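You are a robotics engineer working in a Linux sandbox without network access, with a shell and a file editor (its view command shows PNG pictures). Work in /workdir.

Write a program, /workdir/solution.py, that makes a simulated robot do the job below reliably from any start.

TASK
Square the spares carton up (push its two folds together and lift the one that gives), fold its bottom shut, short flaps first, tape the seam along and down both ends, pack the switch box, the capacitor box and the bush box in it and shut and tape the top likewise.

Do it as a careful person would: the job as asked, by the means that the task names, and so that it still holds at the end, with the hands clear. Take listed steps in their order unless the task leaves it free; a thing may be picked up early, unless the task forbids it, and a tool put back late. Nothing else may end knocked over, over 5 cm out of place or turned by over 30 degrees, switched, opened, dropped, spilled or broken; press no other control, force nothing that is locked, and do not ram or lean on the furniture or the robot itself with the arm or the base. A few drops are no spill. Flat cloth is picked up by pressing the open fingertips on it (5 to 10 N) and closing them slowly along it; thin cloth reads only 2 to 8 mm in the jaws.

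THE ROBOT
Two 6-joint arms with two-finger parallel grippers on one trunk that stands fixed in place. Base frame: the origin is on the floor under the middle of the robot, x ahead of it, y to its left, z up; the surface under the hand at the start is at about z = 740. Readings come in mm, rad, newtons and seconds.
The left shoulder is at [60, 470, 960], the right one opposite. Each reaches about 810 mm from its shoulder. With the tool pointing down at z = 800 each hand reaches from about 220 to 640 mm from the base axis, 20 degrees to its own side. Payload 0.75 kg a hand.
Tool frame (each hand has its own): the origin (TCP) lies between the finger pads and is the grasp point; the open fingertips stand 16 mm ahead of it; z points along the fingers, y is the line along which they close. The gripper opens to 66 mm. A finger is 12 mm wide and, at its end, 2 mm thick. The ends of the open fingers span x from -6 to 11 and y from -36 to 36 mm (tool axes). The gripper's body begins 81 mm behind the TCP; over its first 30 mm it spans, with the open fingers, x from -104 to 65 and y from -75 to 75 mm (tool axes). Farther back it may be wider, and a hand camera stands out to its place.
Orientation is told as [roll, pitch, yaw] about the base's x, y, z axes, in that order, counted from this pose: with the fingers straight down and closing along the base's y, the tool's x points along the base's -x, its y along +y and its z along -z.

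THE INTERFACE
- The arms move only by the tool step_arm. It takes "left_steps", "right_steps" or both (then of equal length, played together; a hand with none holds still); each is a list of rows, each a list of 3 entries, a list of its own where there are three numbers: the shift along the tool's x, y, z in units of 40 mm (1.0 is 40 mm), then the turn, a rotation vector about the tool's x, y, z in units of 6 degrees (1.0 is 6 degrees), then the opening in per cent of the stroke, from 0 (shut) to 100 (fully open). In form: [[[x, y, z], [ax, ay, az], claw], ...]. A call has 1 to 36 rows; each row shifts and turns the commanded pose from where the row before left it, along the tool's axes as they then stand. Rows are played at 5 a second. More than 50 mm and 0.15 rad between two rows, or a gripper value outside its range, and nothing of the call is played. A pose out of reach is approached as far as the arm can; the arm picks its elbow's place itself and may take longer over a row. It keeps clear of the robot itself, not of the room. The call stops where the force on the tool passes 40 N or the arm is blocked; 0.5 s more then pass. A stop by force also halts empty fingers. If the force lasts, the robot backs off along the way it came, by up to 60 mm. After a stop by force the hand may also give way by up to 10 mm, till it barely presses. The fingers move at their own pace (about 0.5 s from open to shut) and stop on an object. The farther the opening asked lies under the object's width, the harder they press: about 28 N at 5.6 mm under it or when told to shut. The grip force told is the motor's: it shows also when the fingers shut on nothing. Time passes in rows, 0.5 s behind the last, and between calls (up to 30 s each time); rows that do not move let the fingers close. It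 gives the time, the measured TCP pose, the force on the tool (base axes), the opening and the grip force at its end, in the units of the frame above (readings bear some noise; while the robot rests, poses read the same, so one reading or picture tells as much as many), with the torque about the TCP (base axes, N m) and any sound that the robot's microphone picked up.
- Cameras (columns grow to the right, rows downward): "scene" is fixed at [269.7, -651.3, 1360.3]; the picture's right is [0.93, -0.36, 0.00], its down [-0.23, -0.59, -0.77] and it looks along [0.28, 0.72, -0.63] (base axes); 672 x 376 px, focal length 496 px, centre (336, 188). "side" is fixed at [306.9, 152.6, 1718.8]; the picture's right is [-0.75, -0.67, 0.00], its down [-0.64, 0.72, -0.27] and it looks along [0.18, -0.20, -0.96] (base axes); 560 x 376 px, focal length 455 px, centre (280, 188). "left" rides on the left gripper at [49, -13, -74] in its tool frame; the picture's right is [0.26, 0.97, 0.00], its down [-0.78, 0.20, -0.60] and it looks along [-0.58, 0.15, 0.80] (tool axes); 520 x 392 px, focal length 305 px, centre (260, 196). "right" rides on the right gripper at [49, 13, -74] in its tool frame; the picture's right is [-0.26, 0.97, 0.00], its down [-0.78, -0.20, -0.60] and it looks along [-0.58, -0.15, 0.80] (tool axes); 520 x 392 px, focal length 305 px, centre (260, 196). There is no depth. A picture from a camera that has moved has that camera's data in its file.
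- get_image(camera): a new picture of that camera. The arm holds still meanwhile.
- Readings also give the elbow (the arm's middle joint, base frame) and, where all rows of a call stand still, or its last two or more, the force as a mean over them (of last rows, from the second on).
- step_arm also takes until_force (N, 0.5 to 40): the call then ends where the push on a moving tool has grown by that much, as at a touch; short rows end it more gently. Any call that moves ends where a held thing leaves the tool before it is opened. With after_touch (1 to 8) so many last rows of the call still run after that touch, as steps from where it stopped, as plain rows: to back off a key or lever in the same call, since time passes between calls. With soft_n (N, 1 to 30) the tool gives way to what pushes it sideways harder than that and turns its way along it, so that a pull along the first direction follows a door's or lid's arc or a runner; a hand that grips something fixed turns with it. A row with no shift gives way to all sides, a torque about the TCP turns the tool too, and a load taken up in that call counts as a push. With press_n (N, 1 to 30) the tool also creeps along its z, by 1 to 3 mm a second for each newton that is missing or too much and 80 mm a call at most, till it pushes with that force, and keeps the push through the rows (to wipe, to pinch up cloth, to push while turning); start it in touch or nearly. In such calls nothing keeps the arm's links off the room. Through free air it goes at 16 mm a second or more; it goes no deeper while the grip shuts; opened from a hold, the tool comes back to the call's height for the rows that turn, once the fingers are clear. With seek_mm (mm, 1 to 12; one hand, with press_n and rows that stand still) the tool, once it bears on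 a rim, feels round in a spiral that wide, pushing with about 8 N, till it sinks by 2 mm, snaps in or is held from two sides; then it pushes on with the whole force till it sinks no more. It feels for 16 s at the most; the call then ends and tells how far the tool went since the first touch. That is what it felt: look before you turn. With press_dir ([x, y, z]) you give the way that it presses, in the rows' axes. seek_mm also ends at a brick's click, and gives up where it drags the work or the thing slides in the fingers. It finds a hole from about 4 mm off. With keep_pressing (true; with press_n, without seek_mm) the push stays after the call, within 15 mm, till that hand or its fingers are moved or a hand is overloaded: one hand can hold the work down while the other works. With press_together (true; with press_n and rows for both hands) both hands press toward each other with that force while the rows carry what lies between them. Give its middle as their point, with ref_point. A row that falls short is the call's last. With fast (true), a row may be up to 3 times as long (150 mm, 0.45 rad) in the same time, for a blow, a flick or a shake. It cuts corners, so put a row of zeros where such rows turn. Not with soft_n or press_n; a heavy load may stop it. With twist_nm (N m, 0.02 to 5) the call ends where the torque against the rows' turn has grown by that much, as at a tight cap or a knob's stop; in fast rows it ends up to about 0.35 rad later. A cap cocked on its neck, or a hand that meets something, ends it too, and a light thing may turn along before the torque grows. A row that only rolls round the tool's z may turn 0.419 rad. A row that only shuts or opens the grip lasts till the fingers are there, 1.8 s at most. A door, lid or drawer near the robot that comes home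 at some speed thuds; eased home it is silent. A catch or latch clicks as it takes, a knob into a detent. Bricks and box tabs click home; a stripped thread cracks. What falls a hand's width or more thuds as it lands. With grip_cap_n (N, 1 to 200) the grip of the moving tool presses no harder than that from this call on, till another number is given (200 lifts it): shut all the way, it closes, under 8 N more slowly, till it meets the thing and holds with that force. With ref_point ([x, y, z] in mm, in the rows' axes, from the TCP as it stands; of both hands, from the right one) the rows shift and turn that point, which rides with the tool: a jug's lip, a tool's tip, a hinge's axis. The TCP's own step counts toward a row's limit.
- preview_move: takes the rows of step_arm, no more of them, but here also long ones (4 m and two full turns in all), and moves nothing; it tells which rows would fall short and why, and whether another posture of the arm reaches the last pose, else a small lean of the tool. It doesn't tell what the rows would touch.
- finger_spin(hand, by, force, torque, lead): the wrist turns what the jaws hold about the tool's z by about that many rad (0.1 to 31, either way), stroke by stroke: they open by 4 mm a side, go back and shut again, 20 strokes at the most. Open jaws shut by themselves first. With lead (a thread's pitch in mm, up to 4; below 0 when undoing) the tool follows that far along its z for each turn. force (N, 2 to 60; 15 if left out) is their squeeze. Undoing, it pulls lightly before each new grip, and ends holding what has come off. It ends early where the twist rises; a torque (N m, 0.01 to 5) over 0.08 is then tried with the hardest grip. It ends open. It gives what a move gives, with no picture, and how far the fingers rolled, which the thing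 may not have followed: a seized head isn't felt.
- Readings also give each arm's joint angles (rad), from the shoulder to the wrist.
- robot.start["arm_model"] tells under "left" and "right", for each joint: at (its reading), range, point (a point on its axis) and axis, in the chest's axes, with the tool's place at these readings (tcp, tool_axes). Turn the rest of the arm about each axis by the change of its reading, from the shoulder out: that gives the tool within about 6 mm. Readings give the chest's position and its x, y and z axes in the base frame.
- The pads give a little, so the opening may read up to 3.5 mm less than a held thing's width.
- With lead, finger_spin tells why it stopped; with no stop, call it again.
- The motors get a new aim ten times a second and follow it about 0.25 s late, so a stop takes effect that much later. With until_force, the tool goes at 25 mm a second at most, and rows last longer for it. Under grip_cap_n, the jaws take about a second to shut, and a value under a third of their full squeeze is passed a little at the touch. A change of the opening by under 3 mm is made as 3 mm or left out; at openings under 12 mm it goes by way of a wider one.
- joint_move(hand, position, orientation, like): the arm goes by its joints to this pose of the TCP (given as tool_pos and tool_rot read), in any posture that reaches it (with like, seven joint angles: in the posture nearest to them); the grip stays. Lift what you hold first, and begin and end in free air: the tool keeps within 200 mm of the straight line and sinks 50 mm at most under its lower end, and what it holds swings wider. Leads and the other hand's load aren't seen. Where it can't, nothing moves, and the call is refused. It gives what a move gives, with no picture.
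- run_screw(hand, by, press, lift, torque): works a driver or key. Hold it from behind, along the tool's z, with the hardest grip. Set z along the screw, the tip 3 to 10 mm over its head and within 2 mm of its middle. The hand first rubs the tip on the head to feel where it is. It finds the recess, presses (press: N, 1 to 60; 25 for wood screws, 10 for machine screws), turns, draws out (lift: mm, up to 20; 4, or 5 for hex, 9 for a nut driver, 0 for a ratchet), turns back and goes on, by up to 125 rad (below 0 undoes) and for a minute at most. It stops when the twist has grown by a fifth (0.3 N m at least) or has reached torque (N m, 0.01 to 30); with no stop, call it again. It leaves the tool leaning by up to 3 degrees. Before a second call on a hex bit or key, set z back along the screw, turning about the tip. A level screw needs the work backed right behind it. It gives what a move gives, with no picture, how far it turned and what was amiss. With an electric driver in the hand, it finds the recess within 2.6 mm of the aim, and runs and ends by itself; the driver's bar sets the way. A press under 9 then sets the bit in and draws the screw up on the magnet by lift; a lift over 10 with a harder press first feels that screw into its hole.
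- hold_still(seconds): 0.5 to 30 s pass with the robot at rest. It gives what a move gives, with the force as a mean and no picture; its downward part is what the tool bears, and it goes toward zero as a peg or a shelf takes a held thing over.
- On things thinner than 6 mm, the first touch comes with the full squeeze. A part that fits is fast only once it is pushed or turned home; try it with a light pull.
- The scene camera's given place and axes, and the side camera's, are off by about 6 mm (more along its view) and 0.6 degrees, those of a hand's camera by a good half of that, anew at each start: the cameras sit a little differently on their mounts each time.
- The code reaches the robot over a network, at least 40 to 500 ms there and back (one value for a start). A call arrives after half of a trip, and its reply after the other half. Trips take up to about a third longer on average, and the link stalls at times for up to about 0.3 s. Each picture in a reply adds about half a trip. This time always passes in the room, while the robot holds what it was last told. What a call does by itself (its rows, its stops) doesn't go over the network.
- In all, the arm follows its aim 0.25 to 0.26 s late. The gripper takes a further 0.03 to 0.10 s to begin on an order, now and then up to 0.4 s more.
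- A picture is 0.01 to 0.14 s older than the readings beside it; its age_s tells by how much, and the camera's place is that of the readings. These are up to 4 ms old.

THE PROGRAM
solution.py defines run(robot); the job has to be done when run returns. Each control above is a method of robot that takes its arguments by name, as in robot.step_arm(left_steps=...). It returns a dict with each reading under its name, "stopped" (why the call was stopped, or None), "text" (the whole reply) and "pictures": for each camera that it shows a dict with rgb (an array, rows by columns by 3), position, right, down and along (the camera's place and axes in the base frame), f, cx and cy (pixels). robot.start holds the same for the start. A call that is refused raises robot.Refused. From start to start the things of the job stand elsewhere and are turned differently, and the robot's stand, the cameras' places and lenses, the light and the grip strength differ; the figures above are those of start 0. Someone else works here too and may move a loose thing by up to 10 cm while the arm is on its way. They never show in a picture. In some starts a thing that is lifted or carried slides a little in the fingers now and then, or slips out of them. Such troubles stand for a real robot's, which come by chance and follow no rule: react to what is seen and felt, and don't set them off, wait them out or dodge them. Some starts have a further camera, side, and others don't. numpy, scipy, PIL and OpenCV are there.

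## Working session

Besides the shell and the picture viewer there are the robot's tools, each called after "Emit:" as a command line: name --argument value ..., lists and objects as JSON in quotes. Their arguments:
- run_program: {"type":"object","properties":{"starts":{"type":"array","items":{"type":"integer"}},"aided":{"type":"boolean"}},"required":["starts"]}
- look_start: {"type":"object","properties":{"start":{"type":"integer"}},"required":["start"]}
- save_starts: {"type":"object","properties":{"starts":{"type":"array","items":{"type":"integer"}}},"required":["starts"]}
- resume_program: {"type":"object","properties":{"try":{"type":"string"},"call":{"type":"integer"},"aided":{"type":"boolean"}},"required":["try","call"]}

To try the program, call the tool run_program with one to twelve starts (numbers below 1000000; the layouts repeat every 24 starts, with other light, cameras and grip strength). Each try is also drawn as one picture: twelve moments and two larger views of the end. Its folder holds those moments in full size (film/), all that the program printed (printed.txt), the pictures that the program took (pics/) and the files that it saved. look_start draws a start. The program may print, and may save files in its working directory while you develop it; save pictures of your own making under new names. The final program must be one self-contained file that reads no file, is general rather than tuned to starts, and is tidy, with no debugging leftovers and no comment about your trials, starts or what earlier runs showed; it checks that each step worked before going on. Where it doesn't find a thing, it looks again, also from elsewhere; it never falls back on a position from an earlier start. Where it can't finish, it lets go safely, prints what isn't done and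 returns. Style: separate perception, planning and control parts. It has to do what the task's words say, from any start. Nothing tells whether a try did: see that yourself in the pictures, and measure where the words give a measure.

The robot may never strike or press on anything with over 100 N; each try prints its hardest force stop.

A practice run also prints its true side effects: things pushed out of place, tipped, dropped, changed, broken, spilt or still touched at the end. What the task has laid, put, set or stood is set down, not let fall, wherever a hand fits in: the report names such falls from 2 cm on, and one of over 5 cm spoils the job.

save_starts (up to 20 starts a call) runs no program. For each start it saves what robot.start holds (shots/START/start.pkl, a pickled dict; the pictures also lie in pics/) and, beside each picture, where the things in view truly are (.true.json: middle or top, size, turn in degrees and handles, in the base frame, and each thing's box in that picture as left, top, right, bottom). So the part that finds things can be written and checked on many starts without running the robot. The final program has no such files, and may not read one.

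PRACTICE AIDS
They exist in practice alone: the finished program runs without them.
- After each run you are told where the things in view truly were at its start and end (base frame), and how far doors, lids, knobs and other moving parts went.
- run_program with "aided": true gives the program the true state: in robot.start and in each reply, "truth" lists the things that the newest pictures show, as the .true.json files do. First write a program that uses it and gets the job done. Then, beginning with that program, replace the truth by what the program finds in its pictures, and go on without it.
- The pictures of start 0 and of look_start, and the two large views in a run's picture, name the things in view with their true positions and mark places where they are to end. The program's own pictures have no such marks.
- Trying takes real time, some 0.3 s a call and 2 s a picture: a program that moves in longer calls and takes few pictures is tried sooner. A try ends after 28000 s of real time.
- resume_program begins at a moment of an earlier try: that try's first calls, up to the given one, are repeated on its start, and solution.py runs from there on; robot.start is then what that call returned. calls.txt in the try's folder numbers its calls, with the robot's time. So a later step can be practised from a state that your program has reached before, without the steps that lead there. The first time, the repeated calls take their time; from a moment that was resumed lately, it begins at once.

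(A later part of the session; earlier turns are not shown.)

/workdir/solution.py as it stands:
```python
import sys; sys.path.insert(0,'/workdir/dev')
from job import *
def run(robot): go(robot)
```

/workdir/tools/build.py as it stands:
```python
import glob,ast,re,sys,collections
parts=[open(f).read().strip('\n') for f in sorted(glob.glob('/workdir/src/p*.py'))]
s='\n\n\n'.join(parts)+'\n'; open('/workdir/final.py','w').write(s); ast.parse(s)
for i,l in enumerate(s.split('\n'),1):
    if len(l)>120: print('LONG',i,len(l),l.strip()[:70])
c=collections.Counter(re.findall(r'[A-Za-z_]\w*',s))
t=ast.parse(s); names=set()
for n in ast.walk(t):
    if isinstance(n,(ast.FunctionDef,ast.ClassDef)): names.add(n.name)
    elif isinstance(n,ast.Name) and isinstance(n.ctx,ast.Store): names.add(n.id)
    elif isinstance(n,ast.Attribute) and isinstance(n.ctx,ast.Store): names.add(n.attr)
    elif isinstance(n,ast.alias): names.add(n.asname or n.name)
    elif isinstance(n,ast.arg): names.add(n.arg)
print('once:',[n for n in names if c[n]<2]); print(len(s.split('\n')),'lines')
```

View /tmp/m.png

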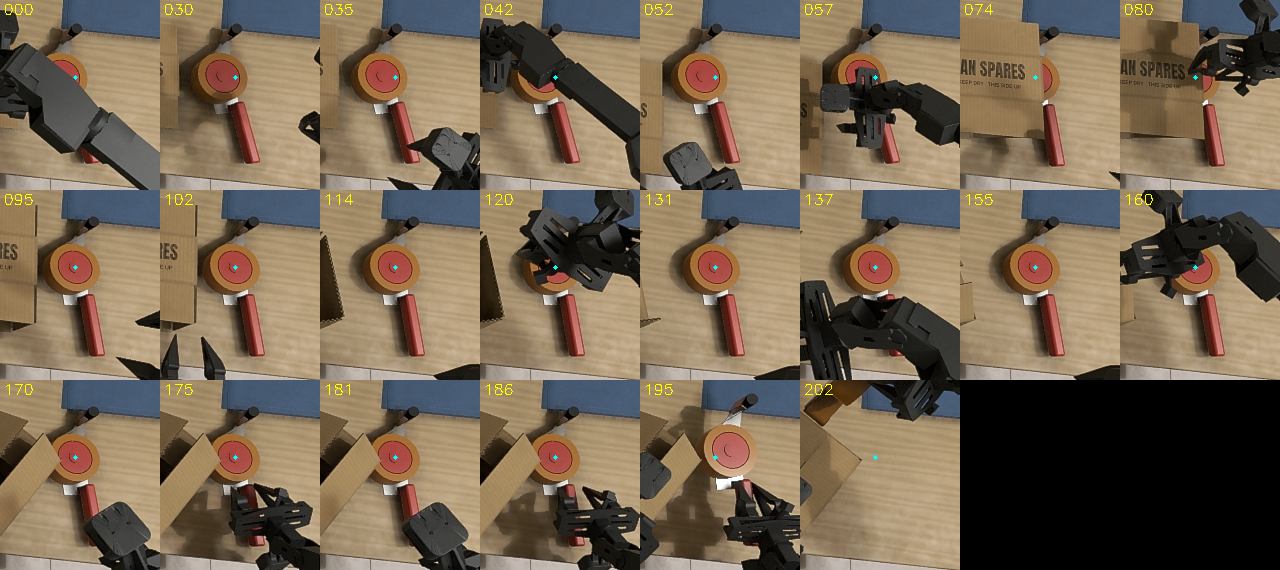

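```bash
cd /workdir; python3 tools/build.py && cp final.py solution.py && python3 -m pyflakes final.py 2>/dev/null; wc -l final.py; awk 'length>120' final.py | wc -l; python3 -c "import solution"; python3 tools/tapes.py 088 217 219 225 227 229 237
```

```text
once: []
2113 lines
2112 final.py
0
```

View /tmp/m.png

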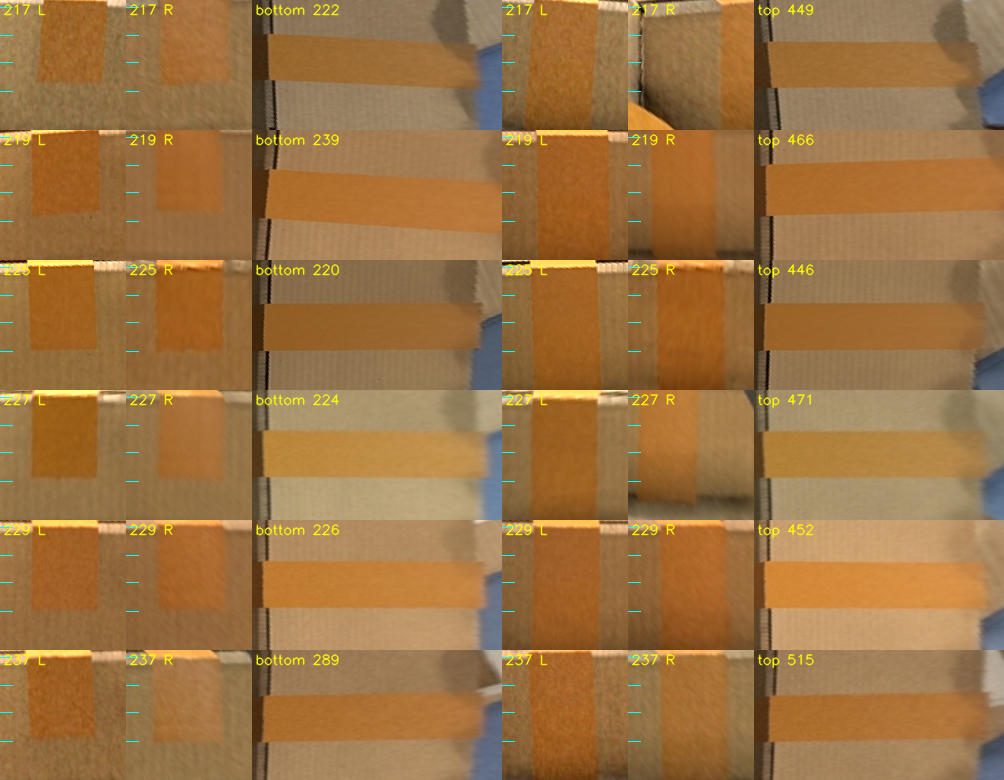

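Emit:
run_program --starts '[312,314,316,318,319,322,333,334]' --aided false

```text
start 312: the program ran to its end; ended at 919 s after 435 calls; force stops 0; side effects: none; picture: runs/090_start312/film.png
truly, at the start (base frame, mm): spares carton middle [401.0, -5.0, 742.0], turned -101.0 degrees; switch box middle [582.0, 282.0, 762.0], turned -78.0 degrees; spares carton inside top [359.0, 3.0, 818.0], turned -101.0 degrees; capacitor box middle [415.0, 256.0, 761.0], turned -85.0 degrees; bush box middle [498.0, 269.0, 759.0], turned -81.0 degrees; spares carton front bottom flap middle [316.0, 12.0, 742.0], turned to 0.0 degrees (shut 90.0, open 0.0); spares carton left bottom flap middle [327.0, 46.0, 748.0], turned to 0.0 degrees (shut 90.0, open 0.0); spares carton left wall middle [408.0, 29.0, 748.0], turned to 2.0 degrees (shut 90.0, open 0.0); spares carton back bottom flap middle [286.0, -135.0, 751.0], turned to 0.0 degrees (shut 90.0, open 0.0); spares carton back wall middle [371.0, -152.0, 751.0], turned to 178.0 degrees (shut 90.0, open 0.0); spares carton left top flap middle [488.0, 13.0, 748.0], turned to 0.0 degrees (shut 90.0, open 0.0); spares carton front top flap middle [485.0, -22.0, 742.0], turned to 0.0 degrees (shut 90.0, open 0.0); spares carton right bottom flap middle [283.0, -170.0, 744.0], turned to -0.0 degrees (shut 90.0, open 0.0); spares carton right wall middle [364.0, -187.0, 744.0], turned to 2.0 degrees (shut 90.0, open 0.0); spares carton back top flap middle [456.0, -169.0, 751.0], turned to 0.0 degrees (shut 90.0, open 0.0); spares tray middle [498.0, 269.0, 746.0], turned -81.0 degrees
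truly, at the end (base frame, mm): spares carton middle [438.0, -47.0, 790.0], turned -34.0 degrees; red tape gun middle [453.0, -372.0, 769.0], turned 0.0 degrees; spares carton left top flap middle [334.0, -68.0, 834.0], turned to 90.0 degrees (shut 90.0, open 0.0); spares carton left wall middle [303.0, -47.0, 790.0], turned to 90.0 degrees (shut 90.0, open 0.0); spares carton right top flap middle [456.0, -152.0, 834.0], turned to 90.0 degrees (shut 90.0, open 0.0); spares carton right wall middle [487.0, -173.0, 790.0], turned to 90.0 degrees (shut 90.0, open 0.0); spares carton back top flap middle [373.0, -142.0, 838.0], turned to 90.0 degrees (shut 90.0, open 0.0); spares carton back wall middle [351.0, -173.0, 790.0], turned to 90.0 degrees (shut 90.0, open 0.0); spares carton front top flap middle [417.0, -78.0, 838.0], turned to 90.3 degrees (shut 90.0, open 0.0)
truly, parts that move: spares carton front bottom flap turns from 90 (shut) to 0 (open) degrees: 0 at the start, -1.5 to 90.3 on the way, 90 at the end; spares carton left bottom flap turns from 90 (shut) to 0 (open) degrees: 0 at the start, -0.4 to 134.7 on the way, 89.7 at the end; spares carton left wall turns from 90 (shut) to 0 (open) degrees: 2 at the start, 2 to 135 on the way, 90 at the end; spares carton back bottom flap turns from 90 (shut) to 0 (open) degrees: 0 at the start, -1.5 to 90.3 on the way, 90 at the end; spares carton back wall turns from 90 (shut) to 0 (open) degrees: 178 at the start, 45 to 178 on the way, 90 at the end; spares carton left top flap turns from 90 (shut) to 0 (open) degrees: 0 at the start, -95.3 to 133.4 on the way, 90 at the end; spares carton front top flap turns from 90 (shut) to 0 (open) degrees: 0 at the start, -92.2 to 90.3 on the way, 90.3 at the end; spares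 carton right bottom flap turns from 90 (shut) to 0 (open) degrees: -0 at the start, -0.6 to 133.6 on the way, 89.7 at the end
draw the flat carton near
open the carton
square the carton
stand the carton up
fold the short flaps
fold the long flaps
turn the carton for taping
free the tape gun from the cloth
tape the seam
turn the carton to face the robot
lay the carton over
stand the carton up
spread the long flaps
spread the short flaps
pack the switch box
pack the capacitor box
pack the bush box
fold the short flaps
fold the long flaps
turn the carton for taping
tape the seam
done

start 314: the program ran to its end; ended at 980 s after 422 calls; force stops 0; side effects: none; picture: runs/090_start314/film.png
truly, at the start (base frame, mm): spares carton middle [448.0, 25.0, 742.0], turned -98.0 degrees; switch box middle [522.0, 293.0, 762.0], turned -72.0 degrees; spares carton inside top [407.0, 31.0, 818.0], turned -98.0 degrees; capacitor box middle [357.0, 250.0, 761.0], turned -79.0 degrees; bush box middle [439.0, 272.0, 759.0], turned -75.0 degrees; spares carton back bottom flap middle [341.0, -111.0, 751.0], turned to 0.0 degrees (shut 90.0, open 0.0); spares carton right bottom flap middle [340.0, -146.0, 744.0], turned to -0.0 degrees (shut 90.0, open 0.0); spares carton back wall middle [427.0, -123.0, 751.0], turned to 178.0 degrees (shut 90.0, open 0.0); spares carton front bottom flap middle [363.0, 38.0, 742.0], turned to 0.0 degrees (shut 90.0, open 0.0); spares carton right wall middle [422.0, -158.0, 744.0], turned to 2.0 degrees (shut 90.0, open 0.0); spares carton left bottom flap middle [372.0, 72.0, 748.0], turned to 0.0 degrees (shut 90.0, open 0.0); spares tray middle [439.0, 272.0, 746.0], turned -75.0 degrees; spares carton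 left wall middle [454.0, 60.0, 748.0], turned to 2.0 degrees (shut 90.0, open 0.0); spares carton back top flap middle [512.0, -136.0, 751.0], turned to 0.0 degrees (shut 90.0, open 0.0); spares carton right top flap middle [503.0, -170.0, 744.0], turned to -0.0 degrees (shut 90.0, open 0.0); spares carton front top flap middle [534.0, 12.0, 742.0], turned to 0.0 degrees (shut 90.0, open 0.0)
truly, at the end (base frame, mm): spares carton middle [431.0, -50.0, 790.0], turned -35.0 degrees; spares carton right top flap middle [447.0, -155.0, 834.0], turned to 90.0 degrees (shut 90.0, open 0.0); spares carton back top flap middle [364.0, -145.0, 838.0], turned to 90.1 degrees (shut 90.0, open 0.0); red tape gun middle [429.0, -348.0, 769.0], turned -3.0 degrees; spares carton right wall middle [478.0, -177.0, 790.0], turned to 89.9 degrees (shut 90.0, open 0.0); spares carton left top flap middle [326.0, -70.0, 834.0], turned to 90.0 degrees (shut 90.0, open 0.0); spares carton left wall middle [295.0, -48.0, 790.0], turned to 89.9 degrees (shut 90.0, open 0.0); spares carton back wall middle [342.0, -176.0, 790.0], turned to 90.1 degrees (shut 90.0, open 0.0); spares carton front top flap middle [409.0, -81.0, 838.0], turned to 90.3 degrees (shut 90.0, open 0.0)
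truly, parts that move: spares carton back bottom flap turns from 90 (shut) to 0 (open) degrees: 0 at the start, 0 to 90.3 on the way, 90 at the end; spares carton right bottom flap turns from 90 (shut) to 0 (open) degrees: -0 at the start, -1.4 to 133.6 on the way, 89.7 at the end; spares carton back wall turns from 90 (shut) to 0 (open) degrees: 178 at the start, 45 to 178 on the way, 90.1 at the end; spares carton front bottom flap turns from 90 (shut) to 0 (open) degrees: 0 at the start, 0 to 90.3 on the way, 90 at the end; spares carton right wall turns from 90 (shut) to 0 (open) degrees: 2 at the start, 2 to 135 on the way, 89.9 at the end; spares carton left bottom flap turns from 90 (shut) to 0 (open) degrees: 0 at the start, -0.9 to 134 on the way, 89.7 at the end; spares carton left wall turns from 90 (shut) to 0 (open) degrees: 2 at the start, 2 to 135 on the way, 89.9 at the end; spares carton back top flap turns from 90 (shut) to 0 (open) degrees: 0 at the start, -94.7 to 90.3 on the way, 90.1 at the end
draw the flat carton near
open the carton
square the carton
stand the carton up
fold the short flaps
fold the long flaps
turn the carton for taping
tape the seam
turn the carton to face the robot
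lay the carton over
stand the carton up
spread the long flaps
spread the short flaps
pack the switch box
pack the capacitor box
pack the bush box
fold the short flaps
fold the long flaps
turn the carton for taping
tape the seam
done

start 316: the program ran to its end; ended at 968 s after 449 calls; force stops 0; side effects: none; picture: runs/090_start316/film.png
truly, at the start (base frame, mm): spares carton middle [439.0, 21.0, 742.0], turned -72.0 degrees; switch box middle [514.0, 303.0, 762.0], turned -65.0 degrees; spares carton inside top [399.0, 8.0, 818.0], turned -72.0 degrees; capacitor box middle [357.0, 240.0, 761.0], turned -72.0 degrees; bush box middle [435.0, 272.0, 759.0], turned -68.0 degrees; spares carton left bottom flap middle [350.0, 29.0, 748.0], turned to 0.0 degrees (shut 90.0, open 0.0); spares carton front bottom flap middle [357.0, -5.0, 742.0], turned to 0.0 degrees (shut 90.0, open 0.0); spares tray middle [435.0, 272.0, 746.0], turned -68.0 degrees; spares carton left wall middle [429.0, 54.0, 748.0], turned to 2.0 degrees (shut 90.0, open 0.0); spares carton back bottom flap middle [403.0, -148.0, 751.0], turned to 0.0 degrees (shut 90.0, open 0.0); spares carton back wall middle [485.0, -122.0, 751.0], turned to 178.0 degrees (shut 90.0, open 0.0); spares carton left top flap middle [507.0, 80.0, 748.0], turned to 0.0 degrees (shut 90.0, open 0.0); spares carton front top flap middle [522.0, 47.0, 742.0], turned to 0.0 degrees (shut 90.0, open 0.0); spares carton back top flap middle [568.0, -95.0, 751.0], turned to 0.0 degrees (shut 90.0, open 0.0); red tape gun middle [469.0, -365.0, 770.0], turned 1.0 degrees
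truly, at the end (base frame, mm): spares carton middle [434.0, -43.0, 790.0], turned -34.0 degrees; red tape gun middle [460.0, -362.0, 771.0], turned 2.0 degrees; spares carton left top flap middle [330.0, -65.0, 834.0], turned to 90.0 degrees (shut 90.0, open 0.0); spares carton left wall middle [298.0, -44.0, 790.0], turned to 89.9 degrees (shut 90.0, open 0.0); spares carton right top flap middle [452.0, -148.0, 834.0], turned to 90.0 degrees (shut 90.0, open 0.0); spares carton right wall middle [484.0, -169.0, 790.0], turned to 89.9 degrees (shut 90.0, open 0.0); spares carton back top flap middle [369.0, -138.0, 838.0], turned to 90.1 degrees (shut 90.0, open 0.0); spares carton back wall middle [348.0, -170.0, 790.0], turned to 90.1 degrees (shut 90.0, open 0.0); spares carton front top flap middle [413.0, -74.0, 838.0], turned to 90.3 degrees (shut 90.0, open 0.0)
truly, parts that move: spares carton left bottom flap turns from 90 (shut) to 0 (open) degrees: 0 at the start, -0.6 to 134.3 on the way, 89.7 at the end; spares carton front bottom flap turns from 90 (shut) to 0 (open) degrees: 0 at the start, 0 to 90.3 on the way, 90 at the end; spares carton left wall turns from 90 (shut) to 0 (open) degrees: 2 at the start, 2 to 135 on the way, 89.9 at the end; spares carton back bottom flap turns from 90 (shut) to 0 (open) degrees: 0 at the start, 0 to 90.3 on the way, 90 at the end; spares carton back wall turns from 90 (shut) to 0 (open) degrees: 178 at the start, 45 to 178 on the way, 90.1 at the end; spares carton left top flap turns from 90 (shut) to 0 (open) degrees: 0 at the start, -97.4 to 133.3 on the way, 90 at the end; spares carton front top flap turns from 90 (shut) to 0 (open) degrees: 0 at the start, -94.4 to 90.3 on the way, 90.3 at the end; spares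 carton back top flap turns from 90 (shut) to 0 (open) degrees: 0 at the start, -92.8 to 90.3 on the way, 90.1 at the end
draw the flat carton near
open the carton
square the carton
stand the carton up
fold the short flaps
fold the long flaps
turn the carton for taping
free the tape gun from the cloth
tape the seam
turn the carton to face the robot
lay the carton over
stand the carton up
spread the long flaps
spread the short flaps
pack the switch box
pack the capacitor box
pack the bush box
fold the short flaps
fold the long flaps
turn the carton for taping
tape the seam
  cut short: stopped in row 1 (right hand): the held thing left the tool; the commanded pose is now the measured one
tape the seam
done

start 318: the program ran to its end; ended at 955 s after 418 calls; force stops 0; side effects: none; picture: runs/090_start318/film.png
truly, at the start (base frame, mm): spares carton middle [471.0, 52.0, 742.0], turned -89.0 degrees; switch box middle [567.0, 272.0, 762.0], turned -79.0 degrees; spares carton inside top [429.0, 51.0, 818.0], turned -89.0 degrees; capacitor box middle [399.0, 249.0, 761.0], turned -86.0 degrees; bush box middle [483.0, 260.0, 759.0], turned -82.0 degrees; spares carton front bottom flap middle [384.0, 50.0, 742.0], turned to 0.0 degrees (shut 90.0, open 0.0); spares carton back bottom flap middle [387.0, -99.0, 751.0], turned to 0.0 degrees (shut 90.0, open 0.0); spares carton left bottom flap middle [388.0, 86.0, 748.0], turned to 0.0 degrees (shut 90.0, open 0.0); spares tray middle [483.0, 260.0, 746.0], turned -82.0 degrees; spares carton right bottom flap middle [391.0, -135.0, 744.0], turned to -0.0 degrees (shut 90.0, open 0.0); spares carton back wall middle [473.0, -98.0, 751.0], turned to 178.0 degrees (shut 90.0, open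 0.0); spares carton left wall middle [470.0, 87.0, 748.0], turned to 2.0 degrees (shut 90.0, open 0.0); spares carton right wall middle [473.0, -134.0, 744.0], turned to 2.0 degrees (shut 90.0, open 0.0); spares carton left top flap middle [553.0, 88.0, 748.0], turned to 0.0 degrees (shut 90.0, open 0.0); spares carton front top flap middle [557.0, 53.0, 742.0], turned to 0.0 degrees (shut 90.0, open 0.0); spares carton back top flap middle [559.0, -97.0, 751.0], turned to 0.0 degrees (shut 90.0, open 0.0)
truly, at the end (base frame, mm): spares carton middle [430.0, -46.0, 790.0], turned -35.0 degrees; red tape gun middle [424.0, -314.0, 769.0], turned 12.0 degrees; spares carton left top flap middle [325.0, -66.0, 834.0], turned to 90.0 degrees (shut 90.0, open 0.0); spares carton left wall middle [294.0, -44.0, 790.0], turned to 89.9 degrees (shut 90.0, open 0.0); spares carton right top flap middle [446.0, -151.0, 834.0], turned to 90.0 degrees (shut 90.0, open 0.0); spares carton right wall middle [477.0, -173.0, 790.0], turned to 89.9 degrees (shut 90.0, open 0.0); spares carton back top flap middle [363.0, -140.0, 838.0], turned to 89.9 degrees (shut 90.0, open 0.0); spares carton back wall middle [341.0, -171.0, 790.0], turned to 90.1 degrees (shut 90.0, open 0.0); spares carton front top flap middle [408.0, -77.0, 838.0], turned to 90.3 degrees (shut 90.0, open 0.0)
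truly, parts that move: spares carton front bottom flap turns from 90 (shut) to 0 (open) degrees: 0 at the start, 0 to 90.3 on the way, 90 at the end; spares carton back bottom flap turns from 90 (shut) to 0 (open) degrees: 0 at the start, 0 to 90.3 on the way, 90 at the end; spares carton left bottom flap turns from 90 (shut) to 0 (open) degrees: 0 at the start, -1.4 to 134.2 on the way, 89.7 at the end; spares carton right bottom flap turns from 90 (shut) to 0 (open) degrees: -0 at the start, -1.4 to 133.7 on the way, 89.7 at the end; spares carton back wall turns from 90 (shut) to 0 (open) degrees: 178 at the start, 45 to 178 on the way, 90.1 at the end; spares carton left wall turns from 90 (shut) to 0 (open) degrees: 2 at the start, 2 to 135 on the way, 89.9 at the end; spares carton right wall turns from 90 (shut) to 0 (open) degrees: 2 at the start, 2 to 135 on the way, 89.9 at the end; spares carton left top flap turns from 90 (shut) to 0 (open) degrees: 0 at the start, -99 to 133.3 on the way, 90 at the end
draw the flat carton near
open the carton
square the carton
stand the carton up
fold the short flaps
fold the long flaps
turn the carton for taping
tape the seam
turn the carton to face the robot
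lay the carton over
stand the carton up
spread the long flaps
spread the short flaps
pack the switch box
pack the capacitor box
pack the bush box
fold the short flaps
fold the long flaps
turn the carton for taping
tape the seam
done

start 319: the program ran to its end; ended at 1019 s after 421 calls; force stops 0; side effects: none; picture: runs/090_start319/film.png
truly, at the start (base frame, mm): spares carton middle [437.0, 4.0, 742.0], turned -108.0 degrees; switch box middle [544.0, 264.0, 762.0], turned -98.0 degrees; spares carton inside top [396.0, 16.0, 818.0], turned -108.0 degrees; capacitor box middle [377.0, 298.0, 761.0], turned -105.0 degrees; bush box middle [460.0, 281.0, 759.0], turned -102.0 degrees; spares carton front bottom flap middle [354.0, 30.0, 742.0], turned to 0.0 degrees (shut 90.0, open 0.0); spares carton left bottom flap middle [369.0, 62.0, 748.0], turned to 0.0 degrees (shut 90.0, open 0.0); spares carton back bottom flap middle [308.0, -113.0, 751.0], turned to 0.0 degrees (shut 90.0, open 0.0); spares carton left wall middle [447.0, 37.0, 748.0], turned to 2.0 degrees (shut 90.0, open 0.0); spares carton back wall middle [391.0, -139.0, 751.0], turned to 178.0 degrees (shut 90.0, open 0.0); spares carton front top flap middle [519.0, -23.0, 742.0], turned to 0.0 degrees (shut 90.0, open 0.0); spares carton left top flap middle [526.0, 12.0, 748.0], turned to 0.0 degrees (shut 90.0, open 0.0); spares carton back top flap middle [473.0, -166.0, 751.0], turned to 0.0 degrees (shut 90.0, open 0.0); spares tray middle [460.0, 281.0, 746.0], turned -102.0 degrees; red tape gun middle [445.0, -343.0, 769.0], turned 3.0 degrees
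truly, at the end (base frame, mm): spares carton middle [437.0, -45.0, 790.0], turned -34.0 degrees; red tape gun middle [432.0, -341.0, 769.0], turned 4.0 degrees; spares carton left top flap middle [333.0, -68.0, 834.0], turned to 90.0 degrees (shut 90.0, open 0.0); spares carton left wall middle [302.0, -46.0, 790.0], turned to 90.0 degrees (shut 90.0, open 0.0); spares carton right top flap middle [456.0, -149.0, 834.0], turned to 90.0 degrees (shut 90.0, open 0.0); spares carton right wall middle [487.0, -171.0, 790.0], turned to 90.0 degrees (shut 90.0, open 0.0); spares carton back top flap middle [373.0, -141.0, 838.0], turned to 90.0 degrees (shut 90.0, open 0.0); spares carton back wall middle [352.0, -172.0, 790.0], turned to 90.0 degrees (shut 90.0, open 0.0); spares carton front top flap middle [416.0, -76.0, 838.0], turned to 90.3 degrees (shut 90.0, open 0.0)
truly, parts that move: spares carton front bottom flap turns from 90 (shut) to 0 (open) degrees: 0 at the start, 0 to 90.3 on the way, 90 at the end; spares carton left bottom flap turns from 90 (shut) to 0 (open) degrees: 0 at the start, -0.1 to 134.2 on the way, 89.7 at the end; spares carton back bottom flap turns from 90 (shut) to 0 (open) degrees: 0 at the start, 0 to 90.3 on the way, 90 at the end; spares carton left wall turns from 90 (shut) to 0 (open) degrees: 2 at the start, 2 to 135 on the way, 90 at the end; spares carton back wall turns from 90 (shut) to 0 (open) degrees: 178 at the start, 45 to 178 on the way, 90 at the end; spares carton front top flap turns from 90 (shut) to 0 (open) degrees: 0 at the start, -96.6 to 90.3 on the way, 90.3 at the end; spares carton left top flap turns from 90 (shut) to 0 (open) degrees: 0 at the start, -97.9 to 133.4 on the way, 90 at the end; spares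 carton back top flap turns from 90 (shut) to 0 (open) degrees: 0 at the start, -95.8 to 90.3 on the way, 90 at the end
draw the flat carton near
open the carton
square the carton
stand the carton up
fold the short flaps
fold the long flaps
turn the carton for taping
tape the seam
turn the carton to face the robot
lay the carton over
stand the carton up
spread the long flaps
spread the short flaps
pack the switch box
pack the capacitor box
pack the bush box
fold the short flaps
fold the long flaps
turn the carton for taping
tape the seam
done

start 322: the program ran to its end; ended at 919 s after 418 calls; force stops 0; side effects: none; picture: runs/090_start322/film.png
truly, at the start (base frame, mm): switch box middle [519.0, 239.0, 762.0], turned -101.0 degrees; spares carton inside top [371.0, -2.0, 818.0], turned -77.0 degrees; capacitor box middle [355.0, 282.0, 761.0], turned -108.0 degrees; bush box middle [437.0, 260.0, 759.0], turned -105.0 degrees; spares carton back bottom flap middle [361.0, -158.0, 751.0], turned to 0.0 degrees (shut 90.0, open 0.0); spares carton front bottom flap middle [328.0, -12.0, 742.0], turned to 0.0 degrees (shut 90.0, open 0.0); spares carton left bottom flap middle [324.0, 23.0, 748.0], turned to 0.0 degrees (shut 90.0, open 0.0); spares carton back wall middle [445.0, -139.0, 751.0], turned to 178.0 degrees (shut 90.0, open 0.0); spares carton left wall middle [404.0, 42.0, 748.0], turned to 2.0 degrees (shut 90.0, open 0.0); spares carton back top flap middle [529.0, -120.0, 751.0], turned to 0.0 degrees (shut 90.0, open 0.0); spares carton front top flap middle [496.0, 27.0, 742.0], turned to 0.0 degrees (shut 90.0, open 0.0); spares carton left top flap middle [484.0, 60.0, 748.0], turned to 0.0 degrees (shut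 90.0, open 0.0); spares tray middle [437.0, 260.0, 746.0], turned -105.0 degrees; red tape gun middle [437.0, -330.0, 769.0], turned -11.0 degrees
truly, at the end (base frame, mm): spares carton middle [438.0, -46.0, 790.0], turned -35.0 degrees; red tape gun middle [439.0, -328.0, 769.0], turned -9.0 degrees; spares carton left top flap middle [333.0, -67.0, 834.0], turned to 90.0 degrees (shut 90.0, open 0.0); spares carton left wall middle [302.0, -45.0, 790.0], turned to 89.9 degrees (shut 90.0, open 0.0); spares carton right top flap middle [454.0, -151.0, 834.0], turned to 90.0 degrees (shut 90.0, open 0.0); spares carton right wall middle [485.0, -173.0, 790.0], turned to 89.9 degrees (shut 90.0, open 0.0); spares carton back top flap middle [372.0, -141.0, 838.0], turned to 90.1 degrees (shut 90.0, open 0.0); spares carton back wall middle [350.0, -172.0, 790.0], turned to 90.1 degrees (shut 90.0, open 0.0); spares carton front top flap middle [416.0, -77.0, 838.0], turned to 90.3 degrees (shut 90.0, open 0.0); spares tray middle [437.0, 260.0, 746.0], turned -105.0 degrees
truly, parts that move: spares carton back bottom flap turns from 90 (shut) to 0 (open) degrees: 0 at the start, -1.1 to 90.3 on the way, 90 at the end; spares carton front bottom flap turns from 90 (shut) to 0 (open) degrees: 0 at the start, -0.9 to 90.3 on the way, 90 at the end; spares carton left bottom flap turns from 90 (shut) to 0 (open) degrees: 0 at the start, 0 to 135.3 on the way, 89.7 at the end; spares carton back wall turns from 90 (shut) to 0 (open) degrees: 178 at the start, 45 to 178 on the way, 90.1 at the end; spares carton left wall turns from 90 (shut) to 0 (open) degrees: 2 at the start, 2 to 135 on the way, 89.9 at the end; spares carton back top flap turns from 90 (shut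) to 0 (open) degrees: 0 at the start, -99.2 to 90.3 on the way, 90.1 at the end; spares carton front top flap turns from 90 (shut) to 0 (open) degrees: 0 at the start, -92.7 to 90.3 on the way, 90.3 at the end; spares carton left top flap turns from 90 (shut) to 0 (open) degrees: 0 at the start, -97.9 to 133.4 on the way, 90 at the end
draw the flat carton near
open the carton
square the carton
stand the carton up
fold the short flaps
fold the long flaps
turn the carton for taping
tape the seam
turn the carton to face the robot
lay the carton over
stand the carton up
spread the long flaps
spread the short flaps
pack the switch box
pack the capacitor box
pack the bush box
fold the short flaps
fold the long flaps
turn the carton for taping
tape the seam
done

start 333: the program ran to its end; ended at 940 s after 436 calls; force stops 0; side effects: none; picture: runs/090_start333/film.png
truly, at the start (base frame, mm): spares carton middle [452.0, 30.0, 742.0], turned -90.0 degrees; switch box middle [537.0, 285.0, 762.0], turned -87.0 degrees; spares carton inside top [410.0, 30.0, 818.0], turned -90.0 degrees; capacitor box middle [367.0, 285.0, 761.0], turned -93.0 degrees; bush box middle [452.0, 285.0, 759.0], turned -90.0 degrees; spares tray middle [452.0, 285.0, 746.0], turned -90.0 degrees; spares carton back bottom flap middle [366.0, -120.0, 751.0], turned to 0.0 degrees (shut 90.0, open 0.0); spares carton front bottom flap middle [366.0, 30.0, 742.0], turned to 0.0 degrees (shut 90.0, open 0.0); spares carton left bottom flap middle [370.0, 65.0, 748.0], turned to 0.0 degrees (shut 90.0, open 0.0); spares carton back wall middle [452.0, -120.0, 751.0], turned to 178.0 degrees (shut 90.0, open 0.0); spares carton left wall middle [452.0, 65.0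, 748.0], turned to 2.0 degrees (shut 90.0, open 0.0); spares carton left top flap middle [535.0, 65.0, 748.0], turned to 0.0 degrees (shut 90.0, open 0.0); spares carton back top flap middle [539.0, -120.0, 751.0], turned to 0.0 degrees (shut 90.0, open 0.0); spares carton front top flap middle [539.0, 30.0, 742.0], turned to 0.0 degrees (shut 90.0, open 0.0)
truly, at the end (base frame, mm): spares carton middle [429.0, -43.0, 790.0], turned -35.0 degrees; red tape gun middle [460.0, -370.0, 771.0], turned 2.0 degrees; spares carton left top flap middle [325.0, -65.0, 834.0], turned to 90.0 degrees (shut 90.0, open 0.0); spares carton left wall middle [294.0, -43.0, 790.0], turned to 90.0 degrees (shut 90.0, open 0.0); spares carton right top flap middle [447.0, -148.0, 834.0], turned to 90.0 degrees (shut 90.0, open 0.0); spares carton right wall middle [478.0, -170.0, 790.0], turned to 90.0 degrees (shut 90.0, open 0.0); spares carton back top flap middle [364.0, -138.0, 838.0], turned to 89.9 degrees (shut 90.0, open 0.0); spares carton back wall middle [342.0, -169.0, 790.0], turned to 90.0 degrees (shut 90.0, open 0.0); spares carton front top flap middle [408.0, -74.0, 838.0], turned to 90.3 degrees (shut 90.0, open 0.0); leaflet middle [742.0, -45.0, 873.0], turned -90.0 degrees; blue work shorts middle [820.0, -492.0, 744.0], its own corners (two of the hem, then the upper outer ends) [[586.0, -313.0, 742.0], [580.0, -326.0, 748.0], [1058.0, -432.0, 751.0], [1061.0, -430.0, 744.0]], the middle of its top edge [1062.0, -629.0, 742.0], 51% lying open
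truly, parts that move: spares carton back bottom flap turns from 90 (shut) to 0 (open) degrees: 0 at the start, 0 to 90.3 on the way, 90 at the end; spares carton front bottom flap turns from 90 (shut) to 0 (open) degrees: 0 at the start, 0 to 90.3 on the way, 90 at the end; spares carton left bottom flap turns from 90 (shut) to 0 (open) degrees: 0 at the start, -0.8 to 134.7 on the way, 89.7 at the end; spares carton back wall turns from 90 (shut) to 0 (open) degrees: 178 at the start, 45 to 178 on the way, 90 at the end; spares carton left wall turns from 90 (shut) to 0 (open) degrees: 2 at the start, 2 to 135.1 on the way, 90 at the end; spares carton left top flap turns from 90 (shut) to 0 (open) degrees: 0 at the start, -98.3 to 133.3 on the way, 90 at the end; spares carton back top flap turns from 90 (shut) to 0 (open) degrees: 0 at the start, -101.6 to 90.3 on the way, 89.9 at the end; spares carton front top flap turns from 90 (shut) to 0 (open) degrees: 0 at the start, -96.7 to 90.3 on the way, 90.3 at the end
draw the flat carton near
open the carton
square the carton
stand the carton up
fold the short flaps
fold the long flaps
turn the carton for taping
free the tape gun from the cloth
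tape the seam
turn the carton to face the robot
lay the carton over
stand the carton up
spread the long flaps
spread the short flaps
pack the switch box
pack the capacitor box
pack the bush box
fold the short flaps
fold the long flaps
turn the carton for taping
tape the seam
done

start 334: the program ran to its end; ended at 963 s after 440 calls; force stops 0; side effects: none; picture: runs/090_start334/film.png
truly, at the start (base frame, mm): spares carton middle [452.0, 30.0, 742.0], turned -90.0 degrees; switch box middle [537.0, 285.0, 762.0], turned -87.0 degrees; spares carton inside top [410.0, 30.0, 818.0], turned -90.0 degrees; capacitor box middle [367.0, 285.0, 761.0], turned -93.0 degrees; bush box middle [452.0, 285.0, 759.0], turned -90.0 degrees; spares carton back bottom flap middle [366.0, -120.0, 751.0], turned to 0.0 degrees (shut 90.0, open 0.0); spares carton front bottom flap middle [366.0, 30.0, 742.0], turned to 0.0 degrees (shut 90.0, open 0.0); spares carton left bottom flap middle [370.0, 65.0, 748.0], turned to 0.0 degrees (shut 90.0, open 0.0); spares carton back wall middle [452.0, -120.0, 751.0], turned to 178.0 degrees (shut 90.0, open 0.0); spares carton left wall middle [452.0, 65.0, 748.0], turned to 2.0 degrees (shut 90.0, open 0.0); spares carton back top flap middle [539.0, -120.0, 751.0], turned to 0.0 degrees (shut 90.0, open 0.0); spares carton front top flap middle [539.0, 30.0, 742.0], turned to 0.0 degrees (shut 90.0, open 0.0); spares carton left top flap middle [535.0, 65.0, 748.0], turned to 0.0 degrees (shut 90.0, open 0.0); spares tray middle [452.0, 285.0, 746.0], turned -90.0 degrees; leaflet middle [742.0, -45.0, 873.0], turned -90.0 degrees; red tape gun middle [472.0, -375.0, 769.0], turned 0.0 degrees
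truly, at the end (base frame, mm): spares carton middle [433.0, -41.0, 790.0], turned -35.0 degrees; red tape gun middle [462.0, -373.0, 771.0], turned 1.0 degrees; spares carton left top flap middle [328.0, -62.0, 834.0], turned to 90.0 degrees (shut 90.0, open 0.0); spares carton left wall middle [297.0, -40.0, 790.0], turned to 90.0 degrees (shut 90.0, open 0.0); spares carton right top flap middle [449.0, -146.0, 834.0], turned to 90.0 degrees (shut 90.0, open 0.0); spares carton right wall middle [481.0, -168.0, 790.0], turned to 90.0 degrees (shut 90.0, open 0.0); spares carton back top flap middle [367.0, -136.0, 838.0], turned to 90.0 degrees (shut 90.0, open 0.0); spares carton back wall middle [345.0, -167.0, 790.0], turned to 90.0 degrees (shut 90.0, open 0.0); spares carton front top flap middle [411.0, -72.0, 838.0], turned to 90.3 degrees (shut 90.0, open 0.0); leaflet middle [742.0, -45.0, 873.0], turned -90.0 degrees; blue work shorts middle [824.0, -493.0, 744.0], its own corners (two of the hem, then the upper outer ends) [[589.0, -315.0, 742.0], [582.0, -328.0, 748.0], [1062.0, -433.0, 751.0], [1065.0, -432.0, 743.0]], the middle of its top edge [1066.0, -631.0, 743.0], 51% lying open
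truly, parts that move: spares carton back bottom flap turns from 90 (shut) to 0 (open) degrees: 0 at the start, 0 to 90.3 on the way, 90 at the end; spares carton front bottom flap turns from 90 (shut) to 0 (open) degrees: 0 at the start, 0 to 90.3 on the way, 90 at the end; spares carton left bottom flap turns from 90 (shut) to 0 (open) degrees: 0 at the start, -0.2 to 134.4 on the way, 89.7 at the end; spares carton back wall turns from 90 (shut) to 0 (open) degrees: 178 at the start, 45 to 178 on the way, 90 at the end; spares carton left wall turns from 90 (shut) to 0 (open) degrees: 2 at the start, 2 to 135 on the way, 90 at the end; spares carton back top flap turns from 90 (shut) to 0 (open) degrees: 0 at the start, -95.8 to 90.3 on the way, 90 at the end; spares carton front top flap turns from 90 (shut) to 0 (open) degrees: 0 at the start, -92.5 to 90.3 on the way, 90.3 at the end; spares carton left top flap turns from 90 (shut) to 0 (open) degrees: 0 at the start, -94.7 to 133.4 on the way, 90 at the end
draw the flat carton near
open the carton
square the carton
stand the carton up
fold the short flaps
fold the long flaps
turn the carton for taping
free the tape gun from the cloth
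tape the seam
turn the carton to face the robot
lay the carton over
stand the carton up
spread the long flaps
spread the short flaps
pack the switch box
pack the capacitor box
pack the bush box
fold the short flaps
fold the long flaps
turn the carton for taping
tape the seam
done
```

```bash
cd /workdir; python3 tools/tapes.py 090 312 314 316 318 319 322 333 334; cp /tmp/m.png /tmp/t.png
cat > /tmp/pk.py <<'E'
import sys,glob,cv2,numpy as np
ims=[]
for D in sorted(glob.glob(f'/workdir/runs/{sys.argv[1]}_start*')):
    L=[]
    for f in sorted(glob.glob(D+'/pics/*_left.png')):
        n=int(f.split('/')[-1][:3])
        if n>250 and not glob.glob(f'{D}/pics/{n+1:03d}_right.png') and not glob.glob(f'{D}/pics/{n-1:03d}_s*.png'): L.append(f)
    im=cv2.resize(cv2.imread(L[-1]),None,fx=0.7,fy=0.7,interpolation=cv2.INTER_AREA); cv2.putText(im,D[-3:]+f' {len(L)}',(3,264),0,0.6,(0,255,255),1); ims.append(im)
while len(ims)%4: ims.append(ims[0]*0)
cv2.imwrite('/tmp/p.png',np.vstack([np.hstack(ims[i:i+4]) for i in range(0,len(ims),4)]))
E
python3 /tmp/pk.py 090; ls runs/090_start316/pics/*.png | tail -36 | xargs -n1 basename | tr '\n' ' '
```

```text
384_left.png 385_right.png 396_scene.png 397_side.png 398_left.png 399_right.png 401_scene.png 402_side.png 403_left.png 404_right.png 410_scene.png 411_side.png 412_left.png 413_right.png 415_scene.png 416_side.png 417_right.png 423_scene.png 424_side.png 425_left.png 426_right.png 428_scene.png 429_side.png 430_right.png 437_scene.png 438_side.png 439_left.png 440_right.png 444_scene.png 445_side.png 446_left.png 447_right.png 475_scene.png 476_side.png 477_left.png 478_right.png 
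```

View /tmp/t.png

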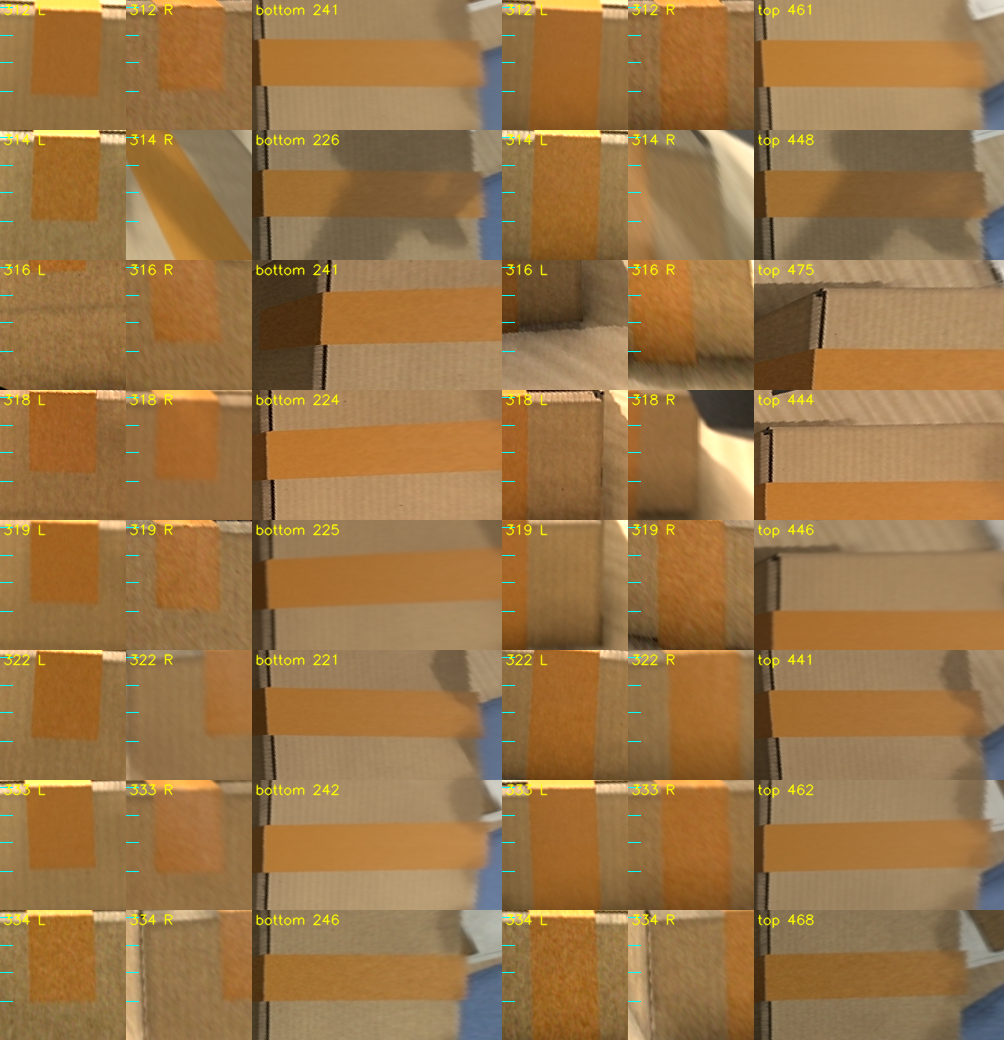

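View /tmp/p.png

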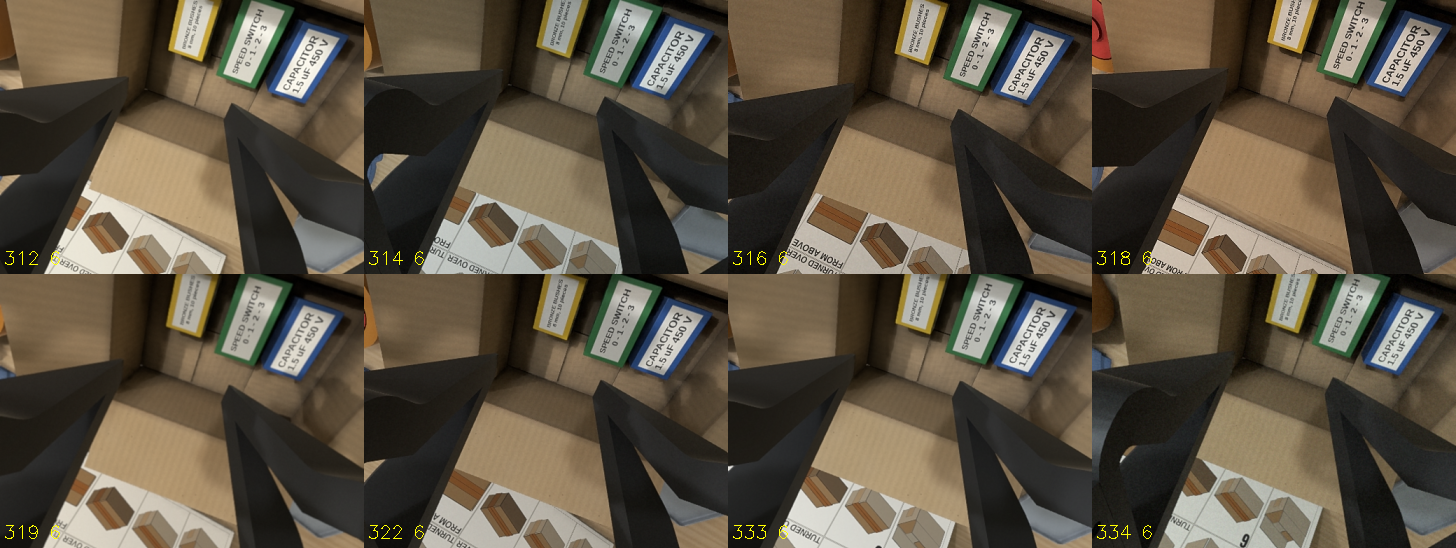

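```bash
cd /workdir; cat > /tmp/raw.py <<'E'
import sys,glob,cv2,numpy as np
rows=[]
for a in sys.argv[2:]:
    st,*ns=a.split(':'); D=f'/workdir/runs/{sys.argv[1]}_start{st}/pics/'; row=[]
    for n in map(int,ns):
        for c in ('left','right'):
            f=[x for k in (1,2,3) for x in glob.glob(D+f'{n+k:03d}_{c}.png')][0]
            im=cv2.imread(f); im=cv2.resize(im,None,fx=0.8,fy=0.8,interpolation=cv2.INTER_AREA); cv2.putText(im,f'{st} {n} {c}',(3,304),0,0.5,(0,255,255),1); row.append(im)
    rows.append(np.hstack(row))
cv2.imwrite('/tmp/m.png',np.vstack(rows))
E
python3 /tmp/raw.py 090 314:226:448 316:241:475 318:224:444 319:225:446
```

```text
(no output)
```

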